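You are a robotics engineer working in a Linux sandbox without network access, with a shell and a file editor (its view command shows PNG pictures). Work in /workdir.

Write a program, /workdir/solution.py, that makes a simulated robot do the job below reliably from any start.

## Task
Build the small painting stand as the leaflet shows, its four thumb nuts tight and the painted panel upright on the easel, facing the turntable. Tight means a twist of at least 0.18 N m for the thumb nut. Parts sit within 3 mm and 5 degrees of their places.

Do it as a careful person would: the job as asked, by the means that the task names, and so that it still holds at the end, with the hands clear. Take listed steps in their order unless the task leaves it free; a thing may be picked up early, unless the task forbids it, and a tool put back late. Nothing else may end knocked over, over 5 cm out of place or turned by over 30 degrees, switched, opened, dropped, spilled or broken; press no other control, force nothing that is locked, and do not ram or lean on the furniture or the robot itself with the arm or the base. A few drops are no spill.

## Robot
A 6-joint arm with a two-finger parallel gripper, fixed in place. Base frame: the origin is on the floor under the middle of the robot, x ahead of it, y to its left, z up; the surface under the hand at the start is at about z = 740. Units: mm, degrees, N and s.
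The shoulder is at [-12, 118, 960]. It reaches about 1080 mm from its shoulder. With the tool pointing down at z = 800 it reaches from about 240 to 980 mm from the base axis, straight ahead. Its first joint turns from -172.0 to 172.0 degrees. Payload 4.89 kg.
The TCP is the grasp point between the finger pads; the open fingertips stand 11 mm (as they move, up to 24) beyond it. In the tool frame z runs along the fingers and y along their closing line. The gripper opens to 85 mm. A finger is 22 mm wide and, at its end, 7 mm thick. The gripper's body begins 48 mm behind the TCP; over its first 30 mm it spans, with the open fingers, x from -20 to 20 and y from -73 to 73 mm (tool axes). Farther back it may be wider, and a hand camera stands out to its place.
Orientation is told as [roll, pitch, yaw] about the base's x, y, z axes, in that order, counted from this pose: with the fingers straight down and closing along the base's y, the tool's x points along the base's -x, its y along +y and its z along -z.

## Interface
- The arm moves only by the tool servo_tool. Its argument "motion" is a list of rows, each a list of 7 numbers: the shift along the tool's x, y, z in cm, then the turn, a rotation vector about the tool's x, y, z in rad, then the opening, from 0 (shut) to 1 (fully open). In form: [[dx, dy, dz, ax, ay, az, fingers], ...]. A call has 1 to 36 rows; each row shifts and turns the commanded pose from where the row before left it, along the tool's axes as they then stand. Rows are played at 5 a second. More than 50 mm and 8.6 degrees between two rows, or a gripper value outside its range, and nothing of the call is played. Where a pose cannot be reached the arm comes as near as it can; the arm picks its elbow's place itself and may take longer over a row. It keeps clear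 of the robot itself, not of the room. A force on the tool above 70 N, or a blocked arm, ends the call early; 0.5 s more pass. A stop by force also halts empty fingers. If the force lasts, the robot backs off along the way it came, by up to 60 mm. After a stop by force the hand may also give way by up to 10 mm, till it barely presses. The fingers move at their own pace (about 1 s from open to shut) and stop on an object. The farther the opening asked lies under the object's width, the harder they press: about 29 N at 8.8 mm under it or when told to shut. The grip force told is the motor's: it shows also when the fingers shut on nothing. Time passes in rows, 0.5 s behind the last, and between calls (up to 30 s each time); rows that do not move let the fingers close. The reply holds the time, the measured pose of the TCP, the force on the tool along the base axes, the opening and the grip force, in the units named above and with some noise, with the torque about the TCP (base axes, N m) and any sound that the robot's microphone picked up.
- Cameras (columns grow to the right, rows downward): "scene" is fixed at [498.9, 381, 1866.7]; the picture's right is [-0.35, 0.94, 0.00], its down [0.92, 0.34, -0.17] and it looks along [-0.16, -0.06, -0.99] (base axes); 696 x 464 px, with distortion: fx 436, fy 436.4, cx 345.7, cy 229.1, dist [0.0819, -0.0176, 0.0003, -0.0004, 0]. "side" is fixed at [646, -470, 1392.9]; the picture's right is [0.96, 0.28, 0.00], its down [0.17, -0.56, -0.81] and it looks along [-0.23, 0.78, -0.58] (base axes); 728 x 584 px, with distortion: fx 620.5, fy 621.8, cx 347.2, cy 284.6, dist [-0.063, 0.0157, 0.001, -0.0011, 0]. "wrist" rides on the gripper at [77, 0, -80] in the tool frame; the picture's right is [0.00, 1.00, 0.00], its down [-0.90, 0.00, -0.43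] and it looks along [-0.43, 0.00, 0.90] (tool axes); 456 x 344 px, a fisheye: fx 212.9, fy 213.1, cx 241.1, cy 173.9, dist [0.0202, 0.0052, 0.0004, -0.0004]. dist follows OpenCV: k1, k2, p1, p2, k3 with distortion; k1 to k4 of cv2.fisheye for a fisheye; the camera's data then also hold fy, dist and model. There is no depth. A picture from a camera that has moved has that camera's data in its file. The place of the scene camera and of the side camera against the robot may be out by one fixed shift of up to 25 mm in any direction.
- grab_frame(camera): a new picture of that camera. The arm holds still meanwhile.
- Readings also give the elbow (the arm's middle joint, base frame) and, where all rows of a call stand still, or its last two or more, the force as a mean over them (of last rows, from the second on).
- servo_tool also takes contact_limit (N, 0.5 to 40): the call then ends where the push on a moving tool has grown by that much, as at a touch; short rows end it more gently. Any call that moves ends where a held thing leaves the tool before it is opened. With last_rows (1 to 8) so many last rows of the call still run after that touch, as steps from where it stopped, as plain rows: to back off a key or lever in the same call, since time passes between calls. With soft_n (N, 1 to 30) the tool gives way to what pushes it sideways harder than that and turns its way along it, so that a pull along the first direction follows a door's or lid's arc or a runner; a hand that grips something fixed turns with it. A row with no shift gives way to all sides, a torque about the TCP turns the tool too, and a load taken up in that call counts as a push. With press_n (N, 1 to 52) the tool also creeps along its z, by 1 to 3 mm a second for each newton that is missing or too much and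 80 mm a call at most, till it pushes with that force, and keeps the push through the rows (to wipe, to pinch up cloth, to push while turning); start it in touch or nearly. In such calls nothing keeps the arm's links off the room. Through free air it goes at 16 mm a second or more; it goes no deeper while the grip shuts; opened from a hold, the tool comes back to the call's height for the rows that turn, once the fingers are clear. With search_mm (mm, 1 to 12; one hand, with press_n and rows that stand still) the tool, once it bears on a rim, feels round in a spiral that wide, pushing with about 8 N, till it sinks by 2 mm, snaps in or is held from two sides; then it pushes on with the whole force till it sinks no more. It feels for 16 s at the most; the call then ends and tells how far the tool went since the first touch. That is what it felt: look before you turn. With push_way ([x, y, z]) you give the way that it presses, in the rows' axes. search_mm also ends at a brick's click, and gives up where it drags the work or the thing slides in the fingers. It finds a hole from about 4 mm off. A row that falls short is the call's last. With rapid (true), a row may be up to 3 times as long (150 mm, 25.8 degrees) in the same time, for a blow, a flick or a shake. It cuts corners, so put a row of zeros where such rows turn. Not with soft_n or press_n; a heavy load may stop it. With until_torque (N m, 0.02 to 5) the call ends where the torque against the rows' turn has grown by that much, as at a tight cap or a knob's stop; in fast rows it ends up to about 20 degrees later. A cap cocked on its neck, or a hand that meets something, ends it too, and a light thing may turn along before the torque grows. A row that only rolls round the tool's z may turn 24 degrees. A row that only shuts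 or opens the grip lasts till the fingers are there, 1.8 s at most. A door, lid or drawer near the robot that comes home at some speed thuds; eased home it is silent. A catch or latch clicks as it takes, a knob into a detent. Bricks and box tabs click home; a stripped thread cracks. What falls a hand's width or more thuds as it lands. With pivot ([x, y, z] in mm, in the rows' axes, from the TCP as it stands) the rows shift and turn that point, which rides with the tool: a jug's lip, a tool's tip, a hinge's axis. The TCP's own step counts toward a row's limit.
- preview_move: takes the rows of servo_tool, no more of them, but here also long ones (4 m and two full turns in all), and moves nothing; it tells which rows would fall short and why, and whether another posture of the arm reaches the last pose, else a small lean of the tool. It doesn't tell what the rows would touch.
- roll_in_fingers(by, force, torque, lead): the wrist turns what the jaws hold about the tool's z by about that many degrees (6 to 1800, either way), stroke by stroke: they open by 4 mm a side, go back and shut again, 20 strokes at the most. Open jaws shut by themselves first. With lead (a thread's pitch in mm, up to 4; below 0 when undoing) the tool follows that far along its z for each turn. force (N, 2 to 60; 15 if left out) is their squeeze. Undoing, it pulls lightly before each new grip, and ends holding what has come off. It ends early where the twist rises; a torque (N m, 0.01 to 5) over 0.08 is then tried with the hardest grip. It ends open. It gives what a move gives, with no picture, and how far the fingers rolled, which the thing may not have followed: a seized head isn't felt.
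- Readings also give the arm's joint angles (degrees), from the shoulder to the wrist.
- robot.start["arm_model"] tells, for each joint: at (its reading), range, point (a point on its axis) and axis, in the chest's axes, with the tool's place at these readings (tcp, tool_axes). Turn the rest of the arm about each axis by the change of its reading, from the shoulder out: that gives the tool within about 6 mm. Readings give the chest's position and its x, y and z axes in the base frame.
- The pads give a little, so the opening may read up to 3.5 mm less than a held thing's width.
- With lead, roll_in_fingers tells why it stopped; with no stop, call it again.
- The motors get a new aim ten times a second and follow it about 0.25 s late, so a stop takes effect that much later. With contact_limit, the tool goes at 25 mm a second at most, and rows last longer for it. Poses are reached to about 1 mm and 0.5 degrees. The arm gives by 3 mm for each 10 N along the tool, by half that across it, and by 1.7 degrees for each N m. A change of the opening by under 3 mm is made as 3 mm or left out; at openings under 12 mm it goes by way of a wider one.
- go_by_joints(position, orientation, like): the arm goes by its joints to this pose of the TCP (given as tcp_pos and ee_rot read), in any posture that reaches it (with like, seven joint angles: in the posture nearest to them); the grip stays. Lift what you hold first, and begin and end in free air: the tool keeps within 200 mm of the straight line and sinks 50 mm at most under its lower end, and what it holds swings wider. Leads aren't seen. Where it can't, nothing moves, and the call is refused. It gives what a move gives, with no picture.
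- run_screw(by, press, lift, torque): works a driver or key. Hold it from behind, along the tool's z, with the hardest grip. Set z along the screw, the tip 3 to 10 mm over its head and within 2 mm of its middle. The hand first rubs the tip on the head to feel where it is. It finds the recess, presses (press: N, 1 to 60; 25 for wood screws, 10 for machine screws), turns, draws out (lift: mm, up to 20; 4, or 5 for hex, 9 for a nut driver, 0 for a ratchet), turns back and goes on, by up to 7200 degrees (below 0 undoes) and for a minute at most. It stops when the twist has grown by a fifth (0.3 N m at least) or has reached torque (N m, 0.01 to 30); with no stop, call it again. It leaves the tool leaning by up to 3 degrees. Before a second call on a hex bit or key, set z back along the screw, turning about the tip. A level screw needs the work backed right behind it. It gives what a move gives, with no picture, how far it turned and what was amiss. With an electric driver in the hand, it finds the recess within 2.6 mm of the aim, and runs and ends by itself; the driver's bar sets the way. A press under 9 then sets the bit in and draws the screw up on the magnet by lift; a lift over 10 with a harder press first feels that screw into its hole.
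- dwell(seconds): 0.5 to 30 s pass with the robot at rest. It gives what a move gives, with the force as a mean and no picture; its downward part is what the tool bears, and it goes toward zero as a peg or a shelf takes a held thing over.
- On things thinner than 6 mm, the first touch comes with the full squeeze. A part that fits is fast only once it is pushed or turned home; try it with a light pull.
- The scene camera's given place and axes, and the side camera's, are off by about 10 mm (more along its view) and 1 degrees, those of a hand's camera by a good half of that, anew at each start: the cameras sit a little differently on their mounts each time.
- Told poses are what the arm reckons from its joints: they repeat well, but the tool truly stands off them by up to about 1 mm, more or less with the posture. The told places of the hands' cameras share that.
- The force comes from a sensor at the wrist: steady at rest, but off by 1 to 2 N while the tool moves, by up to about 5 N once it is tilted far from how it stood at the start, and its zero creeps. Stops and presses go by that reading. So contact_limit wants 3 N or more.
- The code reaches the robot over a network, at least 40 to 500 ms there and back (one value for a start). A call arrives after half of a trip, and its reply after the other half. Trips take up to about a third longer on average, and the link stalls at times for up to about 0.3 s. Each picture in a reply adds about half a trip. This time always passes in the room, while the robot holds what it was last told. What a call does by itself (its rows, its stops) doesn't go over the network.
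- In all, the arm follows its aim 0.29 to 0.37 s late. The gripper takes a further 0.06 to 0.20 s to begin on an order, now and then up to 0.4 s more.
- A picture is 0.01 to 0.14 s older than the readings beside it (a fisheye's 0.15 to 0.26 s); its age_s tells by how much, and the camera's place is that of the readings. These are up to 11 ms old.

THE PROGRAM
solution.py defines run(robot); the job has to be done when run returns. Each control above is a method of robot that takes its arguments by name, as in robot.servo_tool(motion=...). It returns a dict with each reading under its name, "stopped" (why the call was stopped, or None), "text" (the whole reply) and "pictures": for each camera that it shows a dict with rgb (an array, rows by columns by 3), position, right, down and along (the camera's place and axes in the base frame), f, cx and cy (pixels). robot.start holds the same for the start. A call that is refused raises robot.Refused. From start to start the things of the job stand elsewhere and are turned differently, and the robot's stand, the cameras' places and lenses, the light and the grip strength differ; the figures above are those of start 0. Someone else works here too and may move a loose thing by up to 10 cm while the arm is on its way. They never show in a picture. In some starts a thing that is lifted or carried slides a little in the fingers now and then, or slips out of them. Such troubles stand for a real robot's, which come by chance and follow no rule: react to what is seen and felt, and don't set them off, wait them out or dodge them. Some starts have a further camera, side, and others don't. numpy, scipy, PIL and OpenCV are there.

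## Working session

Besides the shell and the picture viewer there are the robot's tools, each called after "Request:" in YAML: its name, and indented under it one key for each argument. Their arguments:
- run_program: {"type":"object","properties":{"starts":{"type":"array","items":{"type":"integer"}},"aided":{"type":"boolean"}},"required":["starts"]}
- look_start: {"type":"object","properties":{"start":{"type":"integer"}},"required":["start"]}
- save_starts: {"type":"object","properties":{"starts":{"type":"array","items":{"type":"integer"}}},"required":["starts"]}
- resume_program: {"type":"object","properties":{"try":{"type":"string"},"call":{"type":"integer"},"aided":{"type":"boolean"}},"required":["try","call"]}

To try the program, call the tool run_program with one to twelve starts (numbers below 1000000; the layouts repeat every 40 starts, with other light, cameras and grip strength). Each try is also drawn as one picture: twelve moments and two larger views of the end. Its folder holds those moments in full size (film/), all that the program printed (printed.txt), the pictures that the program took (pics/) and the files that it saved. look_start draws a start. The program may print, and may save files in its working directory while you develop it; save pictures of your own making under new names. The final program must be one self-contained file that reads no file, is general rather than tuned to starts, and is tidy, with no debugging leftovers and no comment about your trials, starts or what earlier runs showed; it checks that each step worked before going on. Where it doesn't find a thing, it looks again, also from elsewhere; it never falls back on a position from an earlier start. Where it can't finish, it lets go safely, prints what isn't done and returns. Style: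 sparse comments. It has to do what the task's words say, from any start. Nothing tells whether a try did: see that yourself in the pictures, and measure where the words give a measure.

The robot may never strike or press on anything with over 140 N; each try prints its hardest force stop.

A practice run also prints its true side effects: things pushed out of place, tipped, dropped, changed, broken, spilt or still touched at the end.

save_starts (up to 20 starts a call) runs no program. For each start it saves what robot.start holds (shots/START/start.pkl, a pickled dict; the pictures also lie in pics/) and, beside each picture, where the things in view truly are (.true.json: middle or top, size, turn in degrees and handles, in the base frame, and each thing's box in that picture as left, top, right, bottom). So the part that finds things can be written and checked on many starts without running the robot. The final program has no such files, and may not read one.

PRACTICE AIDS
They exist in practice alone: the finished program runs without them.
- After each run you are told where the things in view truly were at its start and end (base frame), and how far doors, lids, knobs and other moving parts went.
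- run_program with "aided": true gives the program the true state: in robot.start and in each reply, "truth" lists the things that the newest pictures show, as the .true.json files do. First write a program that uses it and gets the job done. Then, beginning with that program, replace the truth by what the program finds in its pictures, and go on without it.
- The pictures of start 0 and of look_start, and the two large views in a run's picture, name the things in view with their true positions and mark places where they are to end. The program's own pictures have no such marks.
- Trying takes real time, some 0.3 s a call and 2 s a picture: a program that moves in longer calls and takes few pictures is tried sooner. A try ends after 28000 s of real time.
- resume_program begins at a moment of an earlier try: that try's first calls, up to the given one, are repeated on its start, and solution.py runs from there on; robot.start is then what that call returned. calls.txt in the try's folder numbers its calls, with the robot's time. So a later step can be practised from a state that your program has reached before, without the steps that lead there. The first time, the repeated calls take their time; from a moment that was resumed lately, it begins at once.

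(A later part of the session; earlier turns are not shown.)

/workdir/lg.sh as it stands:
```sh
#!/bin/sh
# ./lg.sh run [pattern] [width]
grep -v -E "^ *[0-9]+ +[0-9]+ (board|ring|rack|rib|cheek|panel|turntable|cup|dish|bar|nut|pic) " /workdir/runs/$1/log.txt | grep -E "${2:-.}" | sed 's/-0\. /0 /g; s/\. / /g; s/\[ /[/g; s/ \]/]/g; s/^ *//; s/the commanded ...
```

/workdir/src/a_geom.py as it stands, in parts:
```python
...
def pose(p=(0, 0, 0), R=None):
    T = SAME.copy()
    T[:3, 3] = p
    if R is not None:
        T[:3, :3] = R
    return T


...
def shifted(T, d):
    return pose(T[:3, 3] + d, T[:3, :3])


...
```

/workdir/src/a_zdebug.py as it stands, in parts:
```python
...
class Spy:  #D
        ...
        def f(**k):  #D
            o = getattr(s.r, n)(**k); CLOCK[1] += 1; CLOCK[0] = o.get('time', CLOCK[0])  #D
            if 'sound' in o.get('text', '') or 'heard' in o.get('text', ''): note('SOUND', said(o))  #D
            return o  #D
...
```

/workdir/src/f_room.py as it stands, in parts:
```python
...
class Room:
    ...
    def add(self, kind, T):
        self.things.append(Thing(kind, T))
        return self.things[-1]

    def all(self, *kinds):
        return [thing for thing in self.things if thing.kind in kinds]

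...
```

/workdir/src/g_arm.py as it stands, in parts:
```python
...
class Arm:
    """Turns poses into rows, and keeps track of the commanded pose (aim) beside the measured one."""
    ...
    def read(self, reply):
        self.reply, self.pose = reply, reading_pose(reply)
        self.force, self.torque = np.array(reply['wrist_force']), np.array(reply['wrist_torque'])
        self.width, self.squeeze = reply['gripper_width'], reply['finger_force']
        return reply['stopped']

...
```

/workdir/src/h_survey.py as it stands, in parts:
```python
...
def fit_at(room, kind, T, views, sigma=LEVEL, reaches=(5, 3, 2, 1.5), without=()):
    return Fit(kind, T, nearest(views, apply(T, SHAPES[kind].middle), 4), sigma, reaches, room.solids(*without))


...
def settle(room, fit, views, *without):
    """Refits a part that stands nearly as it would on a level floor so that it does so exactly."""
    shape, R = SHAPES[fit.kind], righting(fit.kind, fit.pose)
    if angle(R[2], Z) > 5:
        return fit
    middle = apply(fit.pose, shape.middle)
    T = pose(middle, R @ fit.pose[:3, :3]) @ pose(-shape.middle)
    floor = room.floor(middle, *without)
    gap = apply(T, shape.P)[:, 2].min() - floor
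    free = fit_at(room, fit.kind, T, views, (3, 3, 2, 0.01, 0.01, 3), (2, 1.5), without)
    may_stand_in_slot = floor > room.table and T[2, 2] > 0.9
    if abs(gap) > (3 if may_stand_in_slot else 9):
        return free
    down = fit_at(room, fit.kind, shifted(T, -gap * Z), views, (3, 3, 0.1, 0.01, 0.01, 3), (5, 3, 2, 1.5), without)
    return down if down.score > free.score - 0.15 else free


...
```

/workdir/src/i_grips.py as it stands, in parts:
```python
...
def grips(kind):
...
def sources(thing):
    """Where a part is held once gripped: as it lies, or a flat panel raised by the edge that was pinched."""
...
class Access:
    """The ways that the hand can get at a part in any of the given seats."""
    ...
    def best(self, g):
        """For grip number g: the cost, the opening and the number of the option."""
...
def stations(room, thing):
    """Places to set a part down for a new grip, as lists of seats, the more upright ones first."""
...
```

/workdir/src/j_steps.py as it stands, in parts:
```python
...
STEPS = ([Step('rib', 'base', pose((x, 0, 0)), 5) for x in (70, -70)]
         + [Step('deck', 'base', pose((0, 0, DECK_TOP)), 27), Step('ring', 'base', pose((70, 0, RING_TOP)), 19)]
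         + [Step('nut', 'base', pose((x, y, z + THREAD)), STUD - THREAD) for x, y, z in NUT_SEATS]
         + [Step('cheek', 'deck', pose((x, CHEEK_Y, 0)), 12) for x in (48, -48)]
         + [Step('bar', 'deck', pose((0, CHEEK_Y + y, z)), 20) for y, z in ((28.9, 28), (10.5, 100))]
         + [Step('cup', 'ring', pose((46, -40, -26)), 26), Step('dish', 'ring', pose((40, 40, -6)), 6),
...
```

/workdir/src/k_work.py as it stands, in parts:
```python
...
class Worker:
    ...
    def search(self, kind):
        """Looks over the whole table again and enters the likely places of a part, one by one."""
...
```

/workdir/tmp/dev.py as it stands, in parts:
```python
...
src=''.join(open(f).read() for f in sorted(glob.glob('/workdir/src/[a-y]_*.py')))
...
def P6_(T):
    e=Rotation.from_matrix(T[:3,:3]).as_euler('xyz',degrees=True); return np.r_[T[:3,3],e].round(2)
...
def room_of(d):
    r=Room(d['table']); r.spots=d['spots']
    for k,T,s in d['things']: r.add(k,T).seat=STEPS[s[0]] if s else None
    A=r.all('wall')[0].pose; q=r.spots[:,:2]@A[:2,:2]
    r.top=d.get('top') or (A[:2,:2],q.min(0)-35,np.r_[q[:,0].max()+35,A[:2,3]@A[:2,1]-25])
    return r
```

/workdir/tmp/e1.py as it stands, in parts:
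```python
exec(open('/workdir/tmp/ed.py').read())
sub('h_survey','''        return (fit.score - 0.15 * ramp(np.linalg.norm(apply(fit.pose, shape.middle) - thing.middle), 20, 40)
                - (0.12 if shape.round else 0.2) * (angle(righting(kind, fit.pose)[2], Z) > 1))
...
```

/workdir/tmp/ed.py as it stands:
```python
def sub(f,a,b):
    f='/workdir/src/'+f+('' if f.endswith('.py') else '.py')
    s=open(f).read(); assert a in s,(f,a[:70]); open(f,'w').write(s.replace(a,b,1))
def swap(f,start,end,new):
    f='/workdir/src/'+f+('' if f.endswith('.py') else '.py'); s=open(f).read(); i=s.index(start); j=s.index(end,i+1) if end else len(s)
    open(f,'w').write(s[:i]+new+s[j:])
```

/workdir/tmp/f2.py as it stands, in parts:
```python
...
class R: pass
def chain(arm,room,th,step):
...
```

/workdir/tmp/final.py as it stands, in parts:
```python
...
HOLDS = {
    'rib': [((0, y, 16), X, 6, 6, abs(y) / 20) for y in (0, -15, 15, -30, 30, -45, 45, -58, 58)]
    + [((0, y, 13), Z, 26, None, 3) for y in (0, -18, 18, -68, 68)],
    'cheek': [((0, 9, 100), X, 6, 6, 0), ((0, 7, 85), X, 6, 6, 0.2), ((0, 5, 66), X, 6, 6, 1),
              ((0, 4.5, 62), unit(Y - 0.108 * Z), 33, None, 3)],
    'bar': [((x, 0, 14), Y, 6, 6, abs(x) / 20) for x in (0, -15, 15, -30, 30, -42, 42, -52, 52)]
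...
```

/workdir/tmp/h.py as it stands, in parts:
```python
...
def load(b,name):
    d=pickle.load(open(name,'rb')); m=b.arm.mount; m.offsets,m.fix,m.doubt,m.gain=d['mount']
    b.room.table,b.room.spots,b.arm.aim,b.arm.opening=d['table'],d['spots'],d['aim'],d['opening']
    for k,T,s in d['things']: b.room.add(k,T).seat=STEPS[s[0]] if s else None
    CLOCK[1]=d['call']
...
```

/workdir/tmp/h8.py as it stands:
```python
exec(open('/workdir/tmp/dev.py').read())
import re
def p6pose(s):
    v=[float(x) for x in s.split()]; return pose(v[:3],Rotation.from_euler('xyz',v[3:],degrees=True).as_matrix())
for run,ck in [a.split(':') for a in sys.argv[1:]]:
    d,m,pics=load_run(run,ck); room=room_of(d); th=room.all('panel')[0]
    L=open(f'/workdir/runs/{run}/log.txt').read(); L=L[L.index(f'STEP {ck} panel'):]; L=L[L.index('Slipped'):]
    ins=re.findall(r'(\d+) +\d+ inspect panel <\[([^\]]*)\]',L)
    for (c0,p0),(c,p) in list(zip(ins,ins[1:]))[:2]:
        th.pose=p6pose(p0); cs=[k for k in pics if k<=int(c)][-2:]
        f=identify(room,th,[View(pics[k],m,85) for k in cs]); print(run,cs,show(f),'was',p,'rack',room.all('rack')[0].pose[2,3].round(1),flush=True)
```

```bash
cd /workdir && cat > tmp/e9.py <<'EOF'
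exec(open('/workdir/tmp/ed.py').read())
sub('h_survey','''    if abs(gap) > (3 if may_stand_in_slot else 9):
        return free
    down = fit_at(room, fit.kind, shifted(T, -gap * Z), views, (3, 3, 0.1, 0.01, 0.01, 3), (5, 3, 2, 1.5), without)
    return down if down.score > free.score - 0.15 else free
''','''    if abs(gap) <= (3 if may_stand_in_slot else 9):
        down = fit_at(room, fit.kind, shifted(T, -gap * Z), views, (3, 3, 0.1, 0.01, 0.01, 3), (5, 3, 2, 1.5), without)
        free = down if down.score > free.score - 0.15 else free
    return free if free.score > fit.score - 0.2 else fit
''')
EOF
python3 tmp/e9.py; python3 tmp/h8.py 027_start93:12 027_start104:12; ls runs/027_start105 | head -30; (python3 tmp/pl.py 0 1 2 3 5 22 > tmp/o1.txt 2>&1 &  python3 tmp/pl.py 6 7 8 21 35; wait; cat tmp/o1.txt); python3 - <<'EOF'
exec(open('/workdir/tmp/dev.py').read())
for k in HOLDS: print(k,len(grips(k)),collections.Counter(tuple(g.plays) for g in grips(k)))
for g in grips('ring'): print(P6_(g.pose),g.width,round(g.cost,1),g.plays)
EOF
```

```text
027_start93 [781, 783] <[644.6 293.2 761.6 -90.   -0.  133.2] d[-1.  -1.4  0.1  0.   0.  -0.6] e0.67 c0.60 s0.61 n452> was 644.8 294.4 763.9 90. -0. -46.  rack 759.4
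027_start93 [783, 785] <[645.1 296.  762.5  88.3  -3.2 -46.1] d[ 5.1  5.9  0.8 -4.9  3.8  6.3] e0.84 c0.74 s0.77 n508> was 645.9 295.6 761.9 88.3 -2. -46.  rack 759.4
027_start104 [1105, 1107] <[563.2 153.5 761.5 -87.9   3.7 -52.5] d[-0.   1.3  3.3  5.8 -1.1 -0.2] e0.89 c0.80 s0.82 n508> was 704.5 261.6 768. 92.1 3.6 -52.5 rack 757.4
027_start104 [1109, 1111] <[564.2 154.4 762.7 -88.9   3.7 -52.8] d[ -7.5   2.    7.7  -5.   10.8 -10.8] e0.91 c0.78 s0.82 n506> was 706.1 261.8 766.2 91.1 3.7 -52.8 rack 757.4
calls.txt
ck0.pkl
ck1.pkl
ck10.pkl
ck11.pkl
ck12.pkl
ck2.pkl
ck3.pkl
ck4.pkl
ck5.pkl
ck6.pkl
ck7.pkl
ck8.pkl
ck9.pkl
film
film.png
log.txt
pics
printed.txt
solution.py
6 62s ring[c4 l0/0 w51]; nut[c4 l37/10 w26]; bar[c13 l30/30 w6]
7 9s ring[c4 l0/0 w51]; bar[c9 l10/10 w6]
8 23s ring[c4 l0/0 w51]; bar[c13 l10/10 w22][c13 l50/40 w22][c8 l70/20 w6]
21 19s ring[c4 l0/0 w51]; bar[c14 l40/40 w6]; bar STUCK
35 14s ring[c4 l0/0 w51]; nut[c8 l40/50 w26]; cup[c4 l10/70 w50]
0 49s ring[c4 l0/0 w51]; bar[c14 l30/30 w6]
1 13s ring[c4 l0/0 w51]; nut[c8 l42/50 w26]
2 8s ring[c10 l0/0 w31]
3 15s ring[c4 l0/0 w51]; bar[c14 l40/40 w6]
5 25s ring[c4 l0/0 w51]; bar[c16 l30/30 w6]
22 10s ring[c4 l0/0 w51]; cup[c2 l25/10 w50][c5 l60/30 w50]
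rib 1386 Counter({(14, 8): 1378, (8,): 8})
cheek 897 Counter({(14, 8): 879, (8,): 18})
bar 2108 Counter({(14, 8): 2086, (8,): 22})
panel 1032 Counter({(14, 8): 1022, (8,): 10})
deck 6 Counter({(14, 8): 6})
ring 22 Counter({(8,): 14, (14, 8): 8})
nut 108 Counter({(14, 8): 108})
cup 108 Counter({(14, 8): 108})
dish 108 Counter({(14, 8): 108})
turntable 108 Counter({(14, 8): 108})
[  42.7     3.8     4.87 -180.      0.   -175.71] 51 3.0 [8]
[  42.7     3.8     7.37 -180.      0.   -175.71] 51 4.5 [8]
[  42.7     3.8     9.87 -180.      0.   -175.71] 51 6.0 [8]
[ 42.7    3.8    4.87 180.     0.     4.29] 51 3.0 [8]
[ 42.7    3.8    7.37 180.     0.     4.29] 51 4.5 [8]
[ 42.7    3.8    9.87 180.     0.     4.29] 51 6.0 [8]
[ 46.  -40.   12.7 180.    0.  180. ] 64 9.4 [14, 8]
[ 46.  -40.   14.2 180.    0.  180. ] 64 10.8 [14, 8]
[ 46.  -40.   12.7 180.    0.    0. ] 64 9.4 [14, 8]
[ 46.  -40.   14.2 180.    0.    0. ] 64 10.8 [14, 8]
[ -0.5    0.    18.18 180.     0.    90.  ] 31 6.0 [8]
[ -0.5    0.    19.68 180.     0.    90.  ] 31 7.4 [8]
[ -0.5    0.    18.18 180.     0.   -90.  ] 31 6.0 [8]
[ -0.5    0.    19.68 180.     0.   -90.  ] 31 7.4 [8]
[ -0.5  -78.    18.18 180.     0.    90.  ] 31 7.0 [8]
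[ -0.5  -78.    19.68 180.     0.    90.  ] 31 8.4 [8]
[ -0.5  -78.    18.18 180.     0.   -90.  ] 31 7.0 [8]
[ -0.5  -78.    19.68 180.     0.   -90.  ] 31 8.4 [8]
[ -0.5   78.    18.18 180.     0.    90.  ] 31 7.0 [14, 8]
[ -0.5   78.    19.68 180.     0.    90.  ] 31 8.4 [14, 8]
[ -0.5   78.    18.18 180.     0.   -90.  ] 31 7.0 [14, 8]
[ -0.5   78.    19.68 180.     0.   -90.  ] 31 8.4 [14, 8]
```

```bash
cd /workdir && python3 tmp/drops.py 027 nut cup dish panel deck | cut -c1-420; for s in 93 104; do echo == $s; ./lg.sh 027_start$s "STEP|DROP|inspect|TROUBLE|shove|candi|pick" 125 | sed -n '/STEP [0-9]* cheek/,/STEP [0-9]* bar/p' | head -32; done
```

```text
start93 ring@132 aside p DROP18/24,z59 p | cheek@232 p DROP2/18,z176 p REALSLIP p | cheek@310 candi NOROOM*5 | bar@358 NOROOM*2 p | bar@391 p REALSLIP NOROOM*4 | turntable@707 p DROP0/13,z95 p
start96 ring@132 p REALSLIP p | cheek@235 p DROP2/28,z106 p | bar@310 p DROP1/20,z177 p noset p | bar@399 p*2 | turntable@777 p DROP1/18,z124 p
start97 rib@34 p DROP4/14,z112 p | ring@129 p REALSLIP p | cheek@225 p DROP6/21,z226 p | cheek@276 p*2 | bar@322 p DROP6/19,z212 p | turntable@742 p DROP0/18,z95 p
start100 rib@34 p DROP3/18,z113 shove p*2 noset p | rib@155 p*2 | ring@224 p REALSLIP p REALSLIP NOROOM*3
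start104 rib@35 p REALSLIP p | ring@125 p REALSLIP p | cheek@221 p DROP9/15,z106 p nosit NOROOM*3 | cheek@321 NOROOM*5 | bar@351 p DROP8/15,z143 p met candi*3 p met p met p*3 | bar@558 candi LOST | turntable@991 p DROP10/17,z94 candi*2 NOROOM*4
start105 rib@35 p DROP6/13,z84 p | rib@88 NOROOM*3 candi shove p*3 | cheek@316 p DROP2/15,z107 p | bar@390 p DROP13/21,z212 p | bar@451 candi p moved p | turntable@784 p DROP9/16,z94 p
start106 ring@132 p REALSLIP p miss p miss p | cheek@296 p DROP3/17,z177 p | cheek@347 p short*2 p | bar@397 p DROP18/27,z213 p | bar@450 NOROOM*5 | turntable@777 p DROP5/11,z94 candi*4 LOST
start108 rib@34 p DROP4/11,z82 p | rib@97 candi*2 NOROOM*5
start109 rib@57 p REALSLIP candi*4 NOROOM*4
start110 rib@34 p DROP2/13,z83 p | cheek@199 p DROP0/34,z176 p | cheek@251 p*3 | bar@318 p DROP13/18,z113 NOROOM
start111 ring@154 p REALSLIP p | cheek@250 p DROP10/16,z110 p | cheek@303 candi unseen candi*3 unseen candi*4 unseen candi unseen candi*2 LOST | bar@618 p DROP9/14,z113 p*2 | bar@690 p nosit p nosit LOST | turntable@1203 p DROP5/12,z94 candi*7 LOST
start112 rib@35 p DROP1/11,z82 p | ring@158 p REALSLIP p | cheek@256 p DROP12/18,z109 p | cheek@323 candi*4 LOST | bar@416 p DROP7/12,z112 p*4 nosit NOROOM p nosit NOROOM | bar@582 p nosit NOROOM p nosit NOROOM p nosit | turntable@906 p DROP10/17,z93 p
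== 93
232   485 STEP 5 cheek cpu 149.83
238   498 inspect cheek <[548.6 123.8 758.2 -0.1 0 -46.4] d[0 0 0 0 0 -0.] e0.81 c0.68 s0.75 n316>
241   507 pick <[548.8 123.8 758.1 -0.1 0 -46.6] d[0.2 0 -0.1 0 0 -0.2] e0.95 c0.79 s0.87 n174> 0.09 [0 9 118.2 180 0 -90] [5
249   518 DROP cheek 2 18 [542.2 162 916.5 -0.2 0 -46.7]
250   519 TROUBLE Slipped('dropped')
258   532 inspect cheek <[549.1 123.8 758.6 0 -0.2 -47.7] d[-1.5 -0.5 -2.7 -2.4 1.1 -11.1] e0.85 c0.69 s0.77 n337>
262   552 inspect cheek <[548.8 123.7 758.2 -0.1 0.1 -46.9] d[-1 -3.4 1.4 -0.8 -0.4 5.8] e0.76 c0.56 s0.66 n314>
266   573 inspect cheek <[520.8 152.3 758.1 -0.1 0.1 -46.1] d[0 0 0 0 0 0.] e0.84 c0.68 s0.76 n310>
269   578 pick <[521.3 152.6 758.1 -0.1 0 -46.4] d[0.5 0.3 -0.1 0 0 -0.3] e0.95 c0.80 s0.88 n174> 0.08 [0 9 118.2 180 0 -90] 
277   590 TROUBLE Slipped('it slipped out of the fingers')
285   603 inspect cheek <[509.8 259 768.7 1.4 -1.4 -52.9] d[1.1 0.4 -1.8 0 0 0.1] e0.17 c0.04 s0.11 n359>
289   619 inspect cheek <[510.2 258.6 767.9 0.9 -1.2 -49.8] d[0.9 0.1 -0.6 0 0 1.4] e0.22 c0.04 s0.13 n360>
293   640 inspect cheek <[548.9 123.2 758.4 0 6.6 -46.6] d[-0.5 -0.7 -9.5 -2.5 -1.4 -0.4] e0.76 c0.67 s0.72 n319>
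296   658 pick <[550 123.6 758.4 0 6.5 -46.6] d[1 0.4 0 -0.1 -0.1 0.1] e0.87 c0.66 s0.77 n174> 0.42 [0 9 118.2 180 0 -90] [56
310   679 STEP 6 cheek cpu 231.63
328   702 candidate cheek <[575.8 158.9 760.9 -39.5 88.6 -29.4] d[-0.6 -1.9 17.4 -0.7 -1.2 -0.5] e0.92 c0.71 s0.79 n459>
332   716 inspect cheek <[575.6 158.8 761.3 -95.3 89.9 -85.3] d[-0.2 -0.1 -0.6 0.6 1.2 -0.1] e0.76 c0.72 s0.74 n371>
332   716 TROUBLE Trouble('there is no room to grip the cheek')
338   747 inspect cheek <[575.6 159.1 761.7 -92.3 89.7 -82.3] d[0.1 0.2 0.3 -0.2 0 0] e0.87 c0.74 s0.80 n383>
338   747 TROUBLE Trouble('there is no room to grip the cheek')
344   779 inspect cheek <[575.6 159 761.5 -84.8 89.7 -74.7] d[0 0 -0.1 0 0 0.1] e0.88 c0.73 s0.80 n383>
344   779 TROUBLE Trouble('there is no room to grip the cheek')
350   810 inspect cheek <[575.6 158.9 761.4 -79 89.8 -68.9] d[-0.1 -0.1 -0.1 0.1 0 0] e0.88 c0.74 s0.81 n383>
350   810 TROUBLE Trouble('there is no room to grip the cheek')
356   842 inspect cheek <[575.6 158.9 761.6 -84.1 89.7 -74.1] d[0 -0.1 0.2 0 0 0] e0.87 c0.73 s0.80 n383>
356   842 TROUBLE Trouble('there is no room to grip the cheek')
358   864 STEP 7 bar cpu 349.32
== 104
221   489 STEP 5 cheek cpu 113.68
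227   500 inspect cheek <[571.7 122.8 757.3 0.2 0 -46.8] d[0 0 0 0 0 -0.] e0.86 c0.64 s0.76 n356>
230   511 pick <[572.2 122.9 757.4 0.2 -0.1 -46.8] d[0.4 0.1 0 -0.1 -0.1 0] e0.94 c0.84 s0.89 n179> 0.10 [0 9 118.2 180 0 -90
238   526 DROP cheek 9 15 [515.2 423.6 845.9 0.1 -0.1 -46.4]
239   528 TROUBLE Slipped('dropped')
247   543 inspect cheek <[633.6 565.2 726.7 -78.4 40.6 -142.1] d[0.2 -0.5 -9.5 -28.2 23.8 -1.7] e0.77 c0.66 s0.70 n199>
251   567 inspect cheek <[633.4 561.8 724.1 -77.5 34.1 -141.9] d[1.3 -3.1 -1.2 -3.5 3.3 0.2] e0.77 c0.59 s0.67 n224>
255   592 inspect cheek <[599.3 93.9 757.2 0 0 -46.5] d[0 0 0 0 0 -0.1] e0.84 c0.72 s0.78 n365>
258   598 pick <[599.5 93.9 757.1 0 -0.1 -46.4] d[0.2 0 -0.1 0 0 0] e0.96 c0.87 s0.92 n177> 0.10 [0 9 118.2 180 0 -90] [605.7
291   718 TROUBLE Trouble('it does not sit in its place')
297   736 inspect cheek <[633.3 563.8 726.6 -77.7 39 -142] d[-0.6 1.6 1.8 3.1 -3.7 0.1] e0.66 c0.60 s0.63 n246>
297   736 TROUBLE Trouble('there is no room to grip the cheek')
303   778 inspect cheek <[605.8 612.6 747.1 -140.4 90 155.1] d[0.4 -0.5 0.1 0 0 -0.2] e0.58 c0.36 s0.39 n156>
307   801 inspect cheek <[606.5 613.3 744.8 96.5 88.8 32.1] d[0.8 0.7 -2.4 0.6 -1 0.1] e0.49 c0.39 s0.44 n141>
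309   818 inspect cheek <[605.3 613.6 746.2 99.2 87.8 34.9] d[-1 0.4 1.2 0.6 -0.8 0.2] e0.50 c0.43 s0.47 n217>
313   840 inspect cheek <[634.8 559.8 724.6 -77.4 34.3 -141.8] d[2 -3.6 -1.2 -3.1 3.5 -0.1] e0.70 c0.51 s0.61 n182>
313   840 TROUBLE Trouble('there is no room to grip the cheek')
319   882 inspect cheek <[638.1 560.6 725.9 -75.4 40.8 -142] d[1 -0.3 1.9 2.8 -6.1 -1.4] e0.82 c0.44 s0.72 n245>
319   882 TROUBLE Trouble('there is no room to grip the cheek')
321   917 STEP 6 cheek cpu 336.56
325   924 inspect cheek <[638.2 559.8 726.3 -73.9 40.9 -142.1] d[-0.9 -1.1 1.4 -0.9 -0.7 -1.1] e0.80 c0.33 s0.70 n288>
325   924 TROUBLE Trouble('there is no room to grip the cheek')
331   967 inspect cheek <[640.8 559.4 724.2 -72.5 40.5 -142.2] d[1.7 -0.6 -1.1 -1.1 -0.4 -0.9] e0.81 c0.45 s0.71 n251>
331   967 TROUBLE Trouble('there is no room to grip the cheek')
337  1009 inspect cheek <[646.2 554.4 722.9 -69.6 40.6 -142.1] d[2.4 -2.6 -0.3 -1.6 -1.3 -1.7] e0.81 c0.43 s0.71 n252>
337  1009 TROUBLE Trouble('there is no room to grip the cheek')
343  1051 inspect cheek <[647.5 554.7 721.5 -69.7 40.5 -142.1] d[1.2 -0.3 -1 0 0 0] e0.82 c0.46 s0.72 n241>
343  1051 TROUBLE Trouble('there is no room to grip the cheek')
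349  1092 inspect cheek <[647.7 553.2 722.4 -69.7 40.6 -142.2] d[0.2 -1.6 0.9 0.1 0 0] e0.81 c0.45 s0.71 n249>
349  1092 TROUBLE Trouble('there is no room to grip the cheek')
351  1127 STEP 7 bar cpu 580.82
```

```bash
cd /workdir && cat > tmp/fails.py <<'EOF'
import sys,glob,cv2,numpy as np
ims=[]
for a in sys.argv[1:]:
    run,c=a.split(':'); run=run if '_' in run else '027_start'+run; c=int(c)
    calls=[int(l.split()[0]) for l in open(f'/workdir/runs/{run}/log.txt') if l.split()[2]=='pic']
    fs=sorted((f for f in glob.glob(f'/workdir/runs/{run}/pics/*_wrist.png') if '/000_' not in f),key=lambda f:int(f.split('/')[-1].split('_')[0]))
    m=dict(zip(calls,fs)); c=min(m,key=lambda k:abs(k-c)); im=cv2.imread(m[c]); cv2.putText(im,f'{run[9:]}:{c}',(4,16),0,.6,(0,255,255),2); ims.append(im)
cols=3 if len(ims)>4 else min(2,len(ims))
while len(ims)%cols: ims.append(ims[0]*0)
cv2.imwrite('/workdir/tmp/a.png',np.vstack([np.hstack(ims[i:i+cols]) for i in range(0,len(ims),cols)]))
EOF
for s in 105:rib 108:rib 109:rib 111:cheek 112:cheek 106:bar 110:bar 93:bar; do echo == $s; ./lg.sh 027_start${s%:*} "STEP|DROP|inspect|TROUBLE|shove|candi" 110 | grep -B2 -m1 -E "no room to grip the ${s#*:}|Lost|cannot be seen"; done
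```

```text
== 105:rib
88   231 STEP 1 rib cpu 114.36
94   243 inspect rib <[696 419.8 743.2 5.6 -77.2 31.1] d[-1.6 -0.4 1 -6.4 10.8 0.5] e0.82 c0.74 s0.76 n170>
94   243 TROUBLE Trouble('there is no room to grip the rib')
== 108:rib
123   407 candidate rib <[948.6 134 762.6 36.5 -88.9 9.2] d[-13.6 -2.1 19.4 -0.2 1.1 0.7] e0.65 c0.59 s0.60 n1
127   436 inspect rib <[961 140 749 -177.2 -90 -137.8] d[0.6 -0.6 0.1 0 0 -0.2] e0.92 c0.82 s0.85 n131>
127   436 TROUBLE Trouble('there is no room to grip the rib')
== 109:rib
153   483 candidate rib <[332.7 313.1 744.3 69.3 -89.4 -17.3] d[1.2 -0.1 -9.8 0.2 0.6 1.9] e0.91 c0.91 s0.89 n
157   512 inspect rib <[333.1 311.8 744 -19 -75 69.1] d[-1.2 -1.9 3.1 -14.1 4.7 -1.4] e0.60 c0.68 s0.62 n167>
157   512 TROUBLE Trouble('there is no room to grip the rib')
== 111:cheek
334   765 candidate cheek <[970.1 186 744.2 176.1 -86.9 59.8] d[10.2 6.9 -2.4 -2.7 1.5 -2.4] e0.43 c0.37 s0.35
338   777 inspect cheek <[1115.1 444.8 743.7 -157.9 90 145.6] d[2.2 -3.1 0 0 0 -2.1] e0.54 c0.38 s0.43 n170>
338   777 TROUBLE Trouble('it cannot be seen from anywhere')
== 112:cheek
412  1083 inspect cheek <[561.1 784.5 744.5 -76.7 87.8 -128.7] d[2.7 -2.3 -0.2 -0.6 0.6 0] e0.57 c0.47 s0.52 n
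414  1099 inspect cheek <[563.8 782.2 744.3 -75.3 87.5 -127.4] d[2.7 -2.3 -0.1 -0.2 0.1 0] e0.55 c0.47 s0.51 n
414  1099 TROUBLE Lost('it is not to be found')
== 106:bar
450  1060 STEP 8 bar cpu 342.22
456  1072 inspect bar <[725.8 442.3 743.7 90 0 -100.7] d[0 0 -0.1 0 0 0] e0.91 c0.41 s0.64 n294>
456  1072 TROUBLE Trouble('there is no room to grip the bar')
== 110:bar
348   814 inspect bar <[338 263.1 824.7 48.8 0.4 127.4] d[-0.2 0.7 3.9 12 -13.3 2.1] e0.91 c0.48 s0.69 n259>
352   836 inspect bar <[576.5 394.5 739.9 0 0 -40.8] d[0.1 0.1 0 0 0 0] e0.80 c0.47 s0.64 n274>
352   836 TROUBLE Trouble('there is no room to grip the bar')
== 93:bar
358   864 STEP 7 bar cpu 349.32
362   872 inspect bar <[818 376.8 744.1 90 0 -155.6] d[-0.1 -0.2 -0.4 0 0 -0.1] e0.84 c0.70 s0.75 n292>
362   872 TROUBLE Trouble('there is no room to grip the bar')
```

```bash
cd /workdir && python3 tmp/fails.py 93:332 104:297 105:94 108:127 109:157 106:456 110:352 93:362 112:327; ./lg.sh 027_start112 "STEP|DROP|inspect|TROUBLE|shove|candi" 120 | sed -n '/STEP 5 cheek/,/STEP 7/p' | head -22;  ./lg.sh 027_start111 "STEP|DROP|inspect|TROUBLE|shove|candi" 120 | sed -n '/STEP 5 cheek/,/STEP 7/p' | head -12
```

```text
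256   551 STEP 5 cheek cpu 142.97
262   565 inspect nut None
266   577 inspect cheek <[678.1 185.6 757.6 0 0 -44.8] d[0 0 0 0 0 0.] e0.86 c0.70 s0.78 n351>
277   600 DROP cheek 12 18 [575.8 477.6 849 -0.2 -0.1 -39.8]
278   601 TROUBLE Slipped('dropped')
286   615 inspect cheek <[667.7 690.8 745 159.6 -90 -19.9] d[-0.9 1.3 -0.1 0 0 -1] e0.39 c0.35 s0.35 n183>
290   636 inspect cheek <[667.5 690.6 744.9 25.1 -89.6 114.8] d[-0.1 0 0.3 -0.4 -0.2 0.2] e0.38 c0.35 s0.37 n178>
292   655 inspect cheek <[667.4 691 744.6 -11 -89.3 150.7] d[-0.2 0.3 0 0 -0.4 -0.2] e0.40 c0.36 s0.38 n260>
296   686 inspect nut <[496.5 467.6 785.1 -19.9 -19.6 5.9] d[8.7 -0.9 -0.5 -30.9 0.9 -3.4] e0.58 c0.60 s0.58 n119>
300   695 inspect nut <[493.7 465.9 789.6 -15 -27.7 3.1] d[0 -0.2 0.1 -9.2 19.4 -3.1] e0.33 c0.29 s0.31 n232>
302   702 inspect nut <[494.8 461.9 793.8 -42.4 -33.7 18.8] d[0 -1.8 2.2 3.2 -9.5 3] e0.31 c0.21 s0.25 n343>
306   717 inspect cheek <[649.5 213.5 757.6 -0.3 -0.1 -45.1] d[0 -0.2 1.1 -0.2 0.1 -0.6] e0.82 c0.79 s0.81 n354>
323   744 STEP 6 cheek cpu 225.67
329   756 inspect cheek <[666.9 691.3 744.4 18.2 -88 121] d[-0.9 -0.1 0.9 -1.4 -0.4 -0.6] e0.41 c0.36 s0.39 n186>
331   771 inspect cheek <[664.7 693.3 742.5 62.7 -90 76.6] d[-2.6 1.9 0 0 0 0] e0.33 c0.35 s0.32 n262>
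333   790 inspect cheek <[659.9 697.9 742.6 37.1 -90 102.1] d[-1.8 1.8 0.1 0 0 -0.2] e0.35 c0.36 s0.34 n352>
349   824 candidate cheek <[685.5 679.2 745.7 -74.5 -88.7 47.4] d[-1.7 6 3.5 -0.9 0.8 -0.6] e0.58 c0.42 s0.47 n257>
353   842 inspect cheek <[683.8 684 742.5 -40.4 -90 13.1] d[-0.2 3.4 0 0 0 -0.2] e0.55 c0.49 s0.50 n175>
355   858 inspect cheek <[681.6 684.5 744.2 -73.7 -87.1 46.5] d[-2.3 0.4 2.4 -2.1 2 0.2] e0.55 c0.48 s0.51 n268>
357   873 inspect cheek <[672.2 692.2 745.4 6.3 -90 -33.5] d[-0.5 0.5 0.4 0 0 0] e0.55 c0.49 s0.49 n346>
357   873 candidate cheek <[551.6 789 746.6 -107.2 88.1 -158.6] d[-1.4 4 3.6 -0.6 1.9 6.9] e0.67 c0.53 s0.41 n245>
361   895 inspect cheek <[555.2 789.4 745.1 -74.2 88.7 -126.2] d[3.1 0 -0.6 -0.4 -1.1 -0.7] e0.56 c0.48 s0.52 n170>
250   510 STEP 5 cheek cpu 145.22
256   524 inspect cheek <[573 144.6 758 0 -0.1 -54.5] d[0.1 0.5 0.6 0 -0.1 -0.7] e0.85 c0.63 s0.75 n316>
267   548 DROP cheek 10 16 [494.2 383.6 849.7 0.1 0.1 -44.6]
268   550 TROUBLE Slipped('dropped')
276   563 inspect cheek <[602.9 603.9 747.9 147.6 -90 -13.5] d[0.5 0.7 -0.2 0 0 -0.3] e0.38 c0.29 s0.31 n186>
280   587 inspect cheek <[602.4 604.6 747.5 4.7 -88.5 129.2] d[-0.8 0.5 1.1 -1.2 -1 -0.3] e0.41 c0.29 s0.35 n191>
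282   608 inspect cheek <[602.7 605.7 747.1 -78.6 -89.7 -147.1] d[0.6 1.3 -1.7 1.3 0.7 0.4] e0.34 c0.29 s0.31 n229>
286   637 inspect cheek <[549.4 177.2 758.2 0 -0.1 -54.3] d[0 0 0.1 0 0 0] e0.80 c0.60 s0.70 n357>
303   668 STEP 6 cheek cpu 207.02
309   682 inspect cheek <[656.4 555.5 749.9 166.9 -90 160.7] d[-1.2 1.2 -0.1 0 0 0.1] e0.53 c0.45 s0.47 n176>
313   704 inspect cheek <[655.2 556.2 749.5 3.9 -88 -35.2] d[-1.6 -0.2 1.6 1.2 1.7 1] e0.51 c0.36 s0.43 n188>
315   723 inspect cheek <[516.2 696.5 746.6 -167.3 90 135.4] d[1.5 -1.5 0 0 0 0] e0.61 c0.51 s0.46 n225>
```

View /workdir/tmp/a.png

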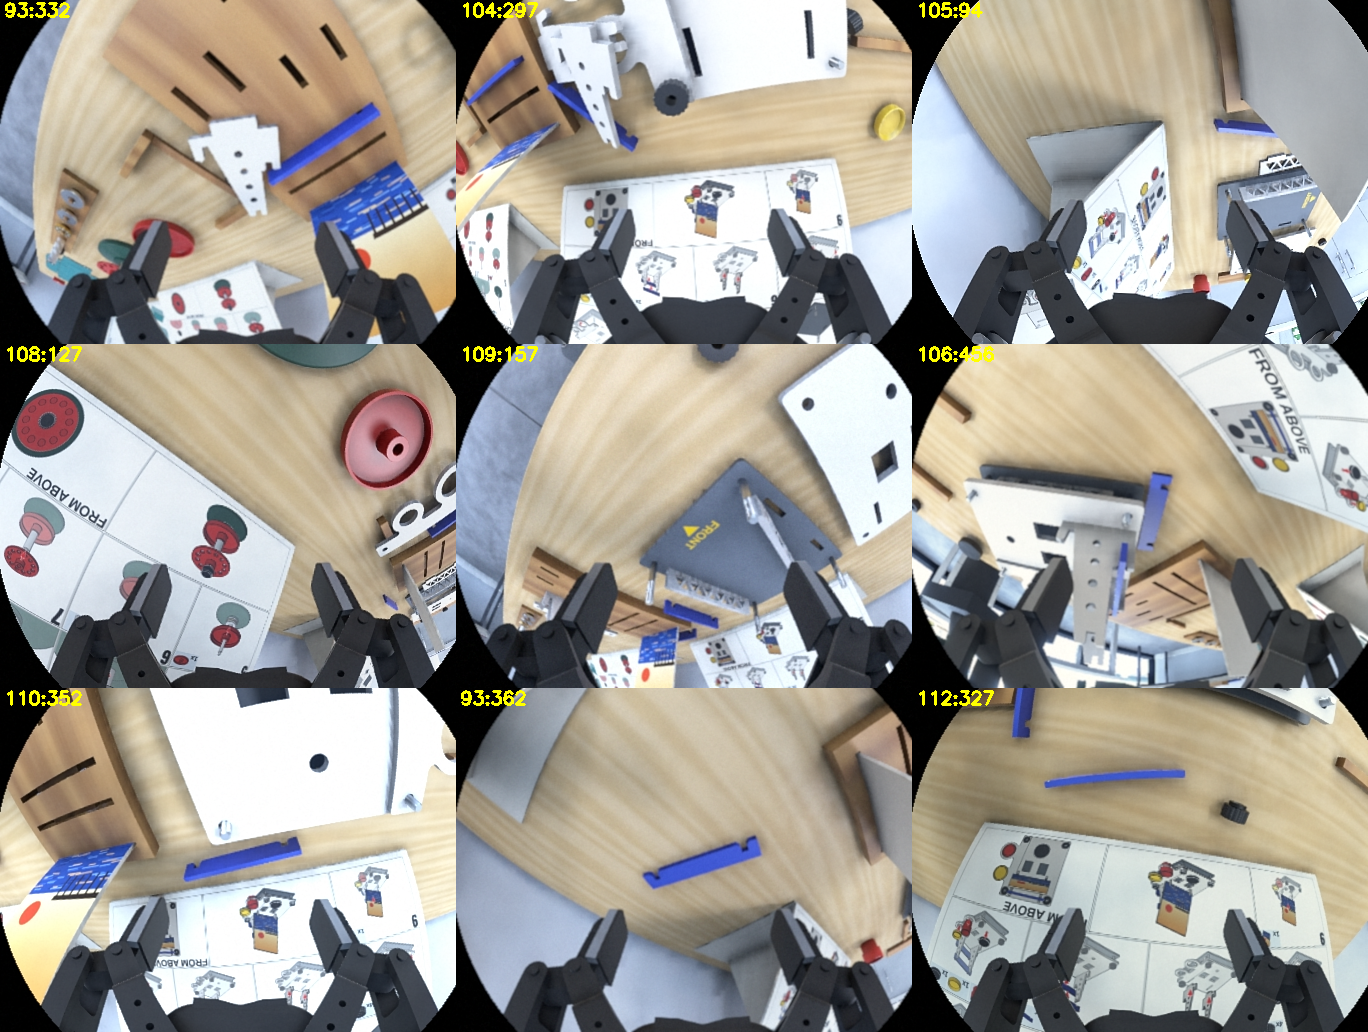

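```bash
cd /workdir && cat > tmp/h9.py <<'EOF'
__name__='x'
exec(open('/workdir/tmp/f2.py').read())
import re
def p6pose(s):
    v=[float(x) for x in s.split()]; return pose(v[:3],Rotation.from_euler('xyz',v[3:],degrees=True).as_matrix())
def case(a):
    k,call=a.split(':'); run=k if '_' in k else '027_start'+k; k=int(run.split('start')[1])
    R.start=pickle.load(open(f'/workdir/shots/{k%40}/start.pkl','rb')); arm=Arm(R)
    L=open(f'/workdir/runs/{run}/log.txt').read(); m=re.search(rf'^ *{call} +\d+ inspect (\w+) <\[([^\]]*)\]',L,re.M); kind=m[1]
    ck=re.findall(r'STEP (\d+)',L[:m.start()])[-1]
    room=room_of(pickle.load(open(f'/workdir/runs/{run}/ck{ck}.pkl','rb'))); T=p6pose(m[2])
    loose=[t for t in room.all(kind) if not t.seat]
    th=min(loose,key=lambda t:np.linalg.norm(t.pose[:3,3]-T[:3,3])) if loose else room.add(kind,T); th.pose=T
    step=[s for s in STEPS if s.kind==kind and not any(t.seat is s for t in room.things)][0]
    return arm,room,th,step
if sys.argv[0].endswith('h9.py'):
  for a in sys.argv[1:]:
    arm,room,th,step=case(a); src=Access(arm,room,th,sources(th))
    ok=[g for g in np.flatnonzero(np.isfinite(src.costs.min(1))) if src.best(g)[1]]
    print(a,th.kind,P6_(th.pose),'grips',len(ok),'stations',[len(s) for s in stations(room,th)],flush=True)
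    chain(arm,room,th,step)
EOF
(python3 tmp/h9.py 93:332 93:362 105:94 > tmp/o1.txt 2>&1 & python3 tmp/h9.py 109:157 106:456 110:352 2>&1; wait; cat tmp/o1.txt) | grep -v Gimbal
```

```text
109:157 rib [333.1 311.8 744.  -19.  -75.   69.1] grips 0 stations [2, 18, 6, 36]
  shove None 36
106:456 bar [ 725.8  442.3  743.7   90.     0.  -100.7] grips 4 stations [1, 12, 6, 24]
  shove None 32
110:352 bar [576.5 394.5 739.9   0.    0.  -40.8] grips 618 stations [0, 24, 0, 48]
  plan 0.4 grip [  0.     0.    32.22 180.     0.   180.  ] lean 0.0 0.0 hinged False direct True 20 0
93:332 cheek [575.6 158.8 761.3 -95.3  89.9 -85.3] grips 0 stations [2, 36]
  shove None 21
93:362 bar [ 818.   376.8  744.1   90.     0.  -155.6] grips 26 stations [0, 24, 0, 48]
  shove None 435
105:94 rib [696.  419.8 743.2   5.6 -77.2  31.1] grips 0 stations [2, 12, 6, 24]
  shove None 22
```

```bash
cd /workdir && cat > tmp/slips.py <<'EOF'
import re,glob,sys
for d in sorted(glob.glob('/workdir/runs/02[5-9]_start*')+glob.glob('/workdir/runs/03*_start*')):
    try: L=open(d+'/log.txt').read().split('\n')
    except: continue
    C={int(l.split()[0]):(float(l.split()[1]),l.split()[3]) for l in open(d+'/calls.txt') if l[0].isdigit()}
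    kind=None
    for i,l in enumerate(L):
        w=l.split()
        if len(w)>4 and w[2]=='STEP': kind=w[4]
        if len(w)>3 and w[2]=='grip': g=int(w[0])
        if len(w)>3 and w[2]=='pick': p=l[l.index('<[')+2:].split(']')[0].split()[:3]
        if 'slipped out' in l:
            c=int(w[0]); nxt=[x for x in L[i:i+14] if 'inspect '+kind in x]
            q=nxt[0][nxt[0].index('<[')+2:].split(']')[0].split() if nxt and '<[' in nxt[0] else None
            print(d[-12:],kind,'call+',c-g,'dt',round(C[c][0]-C[c-1][0],1),'moved',q and [round(float(a)-float(b)) for a,b in zip(q,p)],q and q[3:5])
EOF
python3 tmp/slips.py
```

```text
/025_start40 deck call+ 1 dt 1.4 moved [0, 0, 0] ['0.', '0.']
/025_start40 cheek call+ 3 dt 2.3 moved [-33, 23, 0] ['-0.2', '0.']
/025_start44 bar call+ 3 dt 1.2 moved [2, -4, 2] ['90.', '-0.']
/025_start44 turntable call+ 3 dt 2.1 moved [0, 0, 0] ['-0.', '0.']
/025_start47 dish call+ 1 dt 1.7 moved [1, -1, 0] ['0.', '0.']
/025_start47 panel call+ 3 dt 1.9 moved [-15, 0, 14] ['-90.', '0.']
/025_start51 rib call+ 2 dt 0.8 moved [29, -28, 0] ['-0.', '-0.']
/026_start54 ring call+ 2 dt 1.2 moved [1, 1, 0] ['-0.', '0.']
/026_start54 nut call+ 3 dt 4.1 moved [266, -316, 0] ['-0.', '0.']
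/026_start62 bar call+ 3 dt 4.3 moved [-34, 97, -1] ['0.', '-0.']
/026_start76 bar call+ 22 dt 1.4 moved [-31, 35, 1] ['-90.4', '0.']
/026_start85 ring call+ 3 dt 4.6 moved [-221, 154, -9] ['0.', '-22.1']
/026_start88 ring call+ 3 dt 4.4 moved [38, 79, 0] ['-4.3', '11.3']
027_start100 ring call+ 3 dt 1.7 moved [12, -10, 0] ['0.', '0.']
027_start100 ring call+ 3 dt 4.7 moved [-239, 478, -20] ['180.', '0.']
027_start104 rib call+ 3 dt 1.1 moved [0, -1, 0] ['-0.', '-0.']
027_start104 ring call+ 2 dt 1.4 moved [1, 2, 0] ['0.', '0.']
027_start106 ring call+ 3 dt 3.2 moved [-75, 81, 50] ['-27.6', '-29.']
027_start109 rib call+ 3 dt 6.3 moved [-52, 343, -7] ['-120.9', '90.']Traceback (most recent call last):
  File "/workdir/tmp/slips.py", line 5, in <module>
    C={int(l.split()[0]):(float(l.split()[1]),l.split()[3]) for l in open(d+'/calls.txt') if l[0].isdigit()}
                                                                     ~~~~^^^^^^^^^^^^^^^^
FileNotFoundError: [Errno 2] No such file or directory: '/workdir/runs/027_start110/calls.txt'
```

```bash
cd /workdir && for s in 106 111 104; do echo == $s; ./lg.sh 027_start$s "STEP|DROP|inspect|TROUBLE|shove|candi" 135 | sed -n '/STEP [0-9]* turntable/,/STEP [0-9]* panel/p' | head -14; done; echo; ./lg.sh 027_start108 "STEP|DROP|inspect|TROUBLE|shove|candi" 135 | head -16
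```

```text
== 106
777  1965 STEP 11 turntable cpu 703.89
781  1976 inspect turntable <[372.8 376.4 740.6 0 0 -3] d[0 0 -0.1 0 0 0] e0.75 c0.38 s0.57 n188>
783  1985 inspect turntable <[372.8 376.4 740.6 0 0 -3.1] d[0 0 -0.2 0 0 0] e0.77 c0.45 s0.61 n282>
794  2012 DROP turntable 5 11 [532.1 444.4 833.9 -0.1 -0.1 123.9]
795  2014 TROUBLE Slipped('dropped')
803  2026 inspect turntable <[410.8 432.9 731.6 0 0 0.3] d[-0.2 -0.1 -0.5 0 0 0] e0.97 c0.68 s0.63 n188>
807  2038 inspect turntable <[410.8 432.8 731.2 0 0 -0.3] d[0.1 -0.1 -0.6 0 0 0] e0.89 c0.56 s0.52 n188>
809  2047 inspect turntable <[410.8 432.9 731.4 0 0 -0.7] d[0 0 -0.2 0 0 0] e0.88 c0.54 s0.51 n282>
813  2058 inspect turntable <[410.8 433.3 731.2 0 0 -0.2] d[0 0.1 -0.4 0 0 0] e0.92 c0.56 s0.54 n188>
815  2066 inspect turntable <[410.8 433 731.4 0 0 -0.4] d[0 -0.1 -0.1 0 0 0] e0.88 c0.56 s0.52 n282>
817  2075 inspect turntable <[410.8 433 731.5 0 0 -0.5] d[0 -0.1 0 0 0 0] e0.89 c0.56 s0.52 n376>
834  2106 candidate turntable <[410.9 432.5 731.5 -2 -1.2 0] d[-4.1 4.2 -9.2 -2 -1.2 0] e1.00 c0.77 s0.69 n376>
838  2118 inspect turntable <[410.9 432.9 731.4 0 0 -0.9] d[0 0.1 -0.5 0 0 0] e0.90 c0.61 s0.56 n188>
841  2133 inspect turntable <[410.7 432.8 731.4 0 0 -1.4] d[0 0 -0.4 0 0 0] e0.89 c0.59 s0.54 n282>
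== 111
1203  2932 STEP 11 turntable cpu 1086.91
1207  2939 inspect turntable <[203.5 419 740.5 0 0 -0.8] d[-0.1 0 -0.1 0 0 0] e0.74 c0.42 s0.58 n188>
1209  2946 inspect turntable <[203.5 419 740.5 0 0 0.1] d[0 -0.1 -0.2 0 0 0] e0.80 c0.45 s0.63 n282>
1220  2970 DROP turntable 5 12 [387.9 325 834.2 0.2 -0.4 135]
1221  2972 TROUBLE Slipped('dropped')
1229  2985 inspect turntable <[306.5 407.9 732 0 0 0] d[0 -0.2 0.4 0 0 0] e0.93 c0.74 s0.63 n109>
1233  2995 inspect turntable <[306.4 408.3 760.5 -180 0 0.4] d[0 0 -0.1 0 0 0] e0.83 c0.39 s0.57 n234>
1235  3006 inspect turntable <[306.4 408.4 760.4 -180 0 0.2] d[0 0.1 -0.2 0 0 0] e0.82 c0.35 s0.54 n347>
1239  3017 inspect turntable <[306.5 408.6 760.5 -180 0 0.3] d[0 0.3 -0.2 0 0 0] e0.74 c0.28 s0.47 n227>
1241  3024 inspect turntable <[306.4 408.5 760.4 -180 0 0.6] d[-0.1 0.2 -0.2 0 0 0] e0.76 c0.30 s0.49 n346>
1243  3034 inspect turntable <[306.4 408.5 760.4 -180 0 0.8] d[-0.1 0.2 -0.2 0 0 0] e0.75 c0.30 s0.48 n465>
1259  3061 candidate turntable <[306.6 408.6 731.5 1.5 0.1 0] d[-1.7 -1 -9.1 1.5 0.1 0] e0.94 c0.75 s0.64 n286>
1263  3075 inspect turntable <[306.4 408.4 760.5 -180 0 0] d[-0.1 0 -0.2 0 0 0] e0.81 c0.38 s0.55 n234>
1265  3083 inspect turntable <[306.4 408.5 760.4 -180 0 0.5] d[0 0.1 -0.2 0 0 0] e0.80 c0.34 s0.53 n348>
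== 104
991  3032 STEP 11 turntable cpu 1278.24
995  3048 inspect turntable <[160.6 651.1 742.4 0 0 0] d[0 0 0.2 0 0 0] e0.98 c0.90 s0.77 n120>
1006  3077 DROP turntable 10 17 [394.1 375.4 833.7 0.1 -0.2 134]
1007  3079 TROUBLE Slipped('dropped')
1015  3094 inspect turntable <[331.2 476.2 731.1 0 0 0.2] d[0.1 0.2 -0.5 0 0 0] e0.99 c0.82 s0.71 n128>
1020  3113 inspect turntable <[331.4 476.2 759.5 -180 0 0] d[-0.1 -0.1 0 0 0 0] e0.78 c0.24 s0.47 n239>
1022  3124 inspect turntable <[331.4 476.1 759.5 -180 0 -0.1] d[-0.2 -0.1 -0.1 0 0 0] e0.81 c0.24 s0.48 n358>
1026  3138 inspect turntable <[331.2 475.9 759.5 180 0 0] d[-0.4 -0.2 -0.1 0 0 0] e0.79 c0.27 s0.49 n237>
1028  3153 inspect turntable <[331.4 476.3 759.4 -180 0 0.1] d[-0.2 0.1 -0.2 0 0 0] e0.82 c0.27 s0.50 n357>
1030  3165 inspect turntable <[331.3 476 759.3 -180 0 0.3] d[-0.1 0.1 -0.2 0 0 0] e0.80 c0.33 s0.53 n476>
1046  3199 candidate turntable <[331.3 476.8 758.6 179.5 -0.9 0] d[-0.7 -1.2 -0.9 -0.5 -0.9 0] e0.93 c0.48 s0.66 n347>
1050  3213 inspect turntable <[331.3 475.8 759.5 -180 0 0.3] d[-0.2 -0.3 -0.1 0 0 0] e0.83 c0.40 s0.58 n240>
1052  3222 inspect turntable <[331.1 476 759.4 -180 0 -0.3] d[-0.1 0.3 -0.1 0 0 0] e0.83 c0.35 s0.55 n359>
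1054  3236 inspect turntable <[331.1 476 759.3 -180 0 0.4] d[-0.2 0.1 -0.2 0 0 0] e0.84 c0.33 s0.55 n476>

34    99 STEP 0 rib cpu 61.45
38   114 inspect rib <[416.7 209.2 757.5 0 0 -50.4] d[-0.1 0.1 0 0 0 0] e0.99 c0.89 s0.94 n171>
49   139 DROP rib 4 11 [419.3 372.2 821.9 -0.2 0.2 -43]
50   141 TROUBLE Slipped('dropped')
58   156 inspect rib <[431.2 468.2 748.2 -83.2 -90 -49.9] d[0.1 0.3 -0.4 0 0 -0.4] e0.96 c0.93 s0.92 n138>
62   174 inspect rib <[430.7 468 754.1 100.7 90 147.5] d[1.9 -1.6 0 0 0 0.2] e0.40 c0.32 s0.34 n308>
64   190 inspect rib <[430.3 469.1 748.1 97.5 -90 129.2] d[-0.1 0.1 -0.3 0 0 0] e0.58 c0.48 s0.51 n307>
68   219 inspect rib <[483 638.2 745.3 0 0 -131.7] d[0 0 0 0 0 -0.2] e0.69 c0.59 s0.64 n95>
72   243 inspect rib <[484.9 645.3 745.3 0 0 -131.6] d[-3.4 6.7 0 0 0 0.1] e0.66 c0.38 s0.52 n151>
74   260 inspect rib <[344.6 480.8 748.1 -92 -90 48.8] d[-0.2 0.1 -0.5 0 0 -0.3] e0.66 c0.66 s0.59 n118>
80   290 inspect rib <[442 178.5 757.8 0 0 -50.4] d[0.1 -0.1 0 0 0 0] e0.94 c0.90 s0.92 n171>
97   322 STEP 1 rib cpu 157.03
115   351 candidate rib <[292 354.4 731.4 -0.1 -0.5 47] d[2.1 -6.8 -24.7 0.3 -0.4 2] e0.89 c0.84 s0.87 n264>
119   370 inspect rib <[302 364.9 754.1 -41.9 -90 88.7] d[-0.4 -0.6 0 0 0 1.3] e0.46 c0.36 s0.39 n302>
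121   387 inspect rib <[304.3 370.2 747.8 -78.5 90 148.4] d[-0.6 0.2 -0.7 0 0 0.1] e0.57 c0.46 s0.50 n373>
123   407 inspect rib <[304.3 370.3 747.8 -73.8 90 153.1] d[0 0 0.1 0 0 0] e0.56 c0.48 s0.50 n520>
```

```bash
cd /workdir && python3 tmp/fails.py 108:56 108:58 108:119 111:274 111:276 111:280 112:284 112:286 112:290
```

```text
(no output)
```

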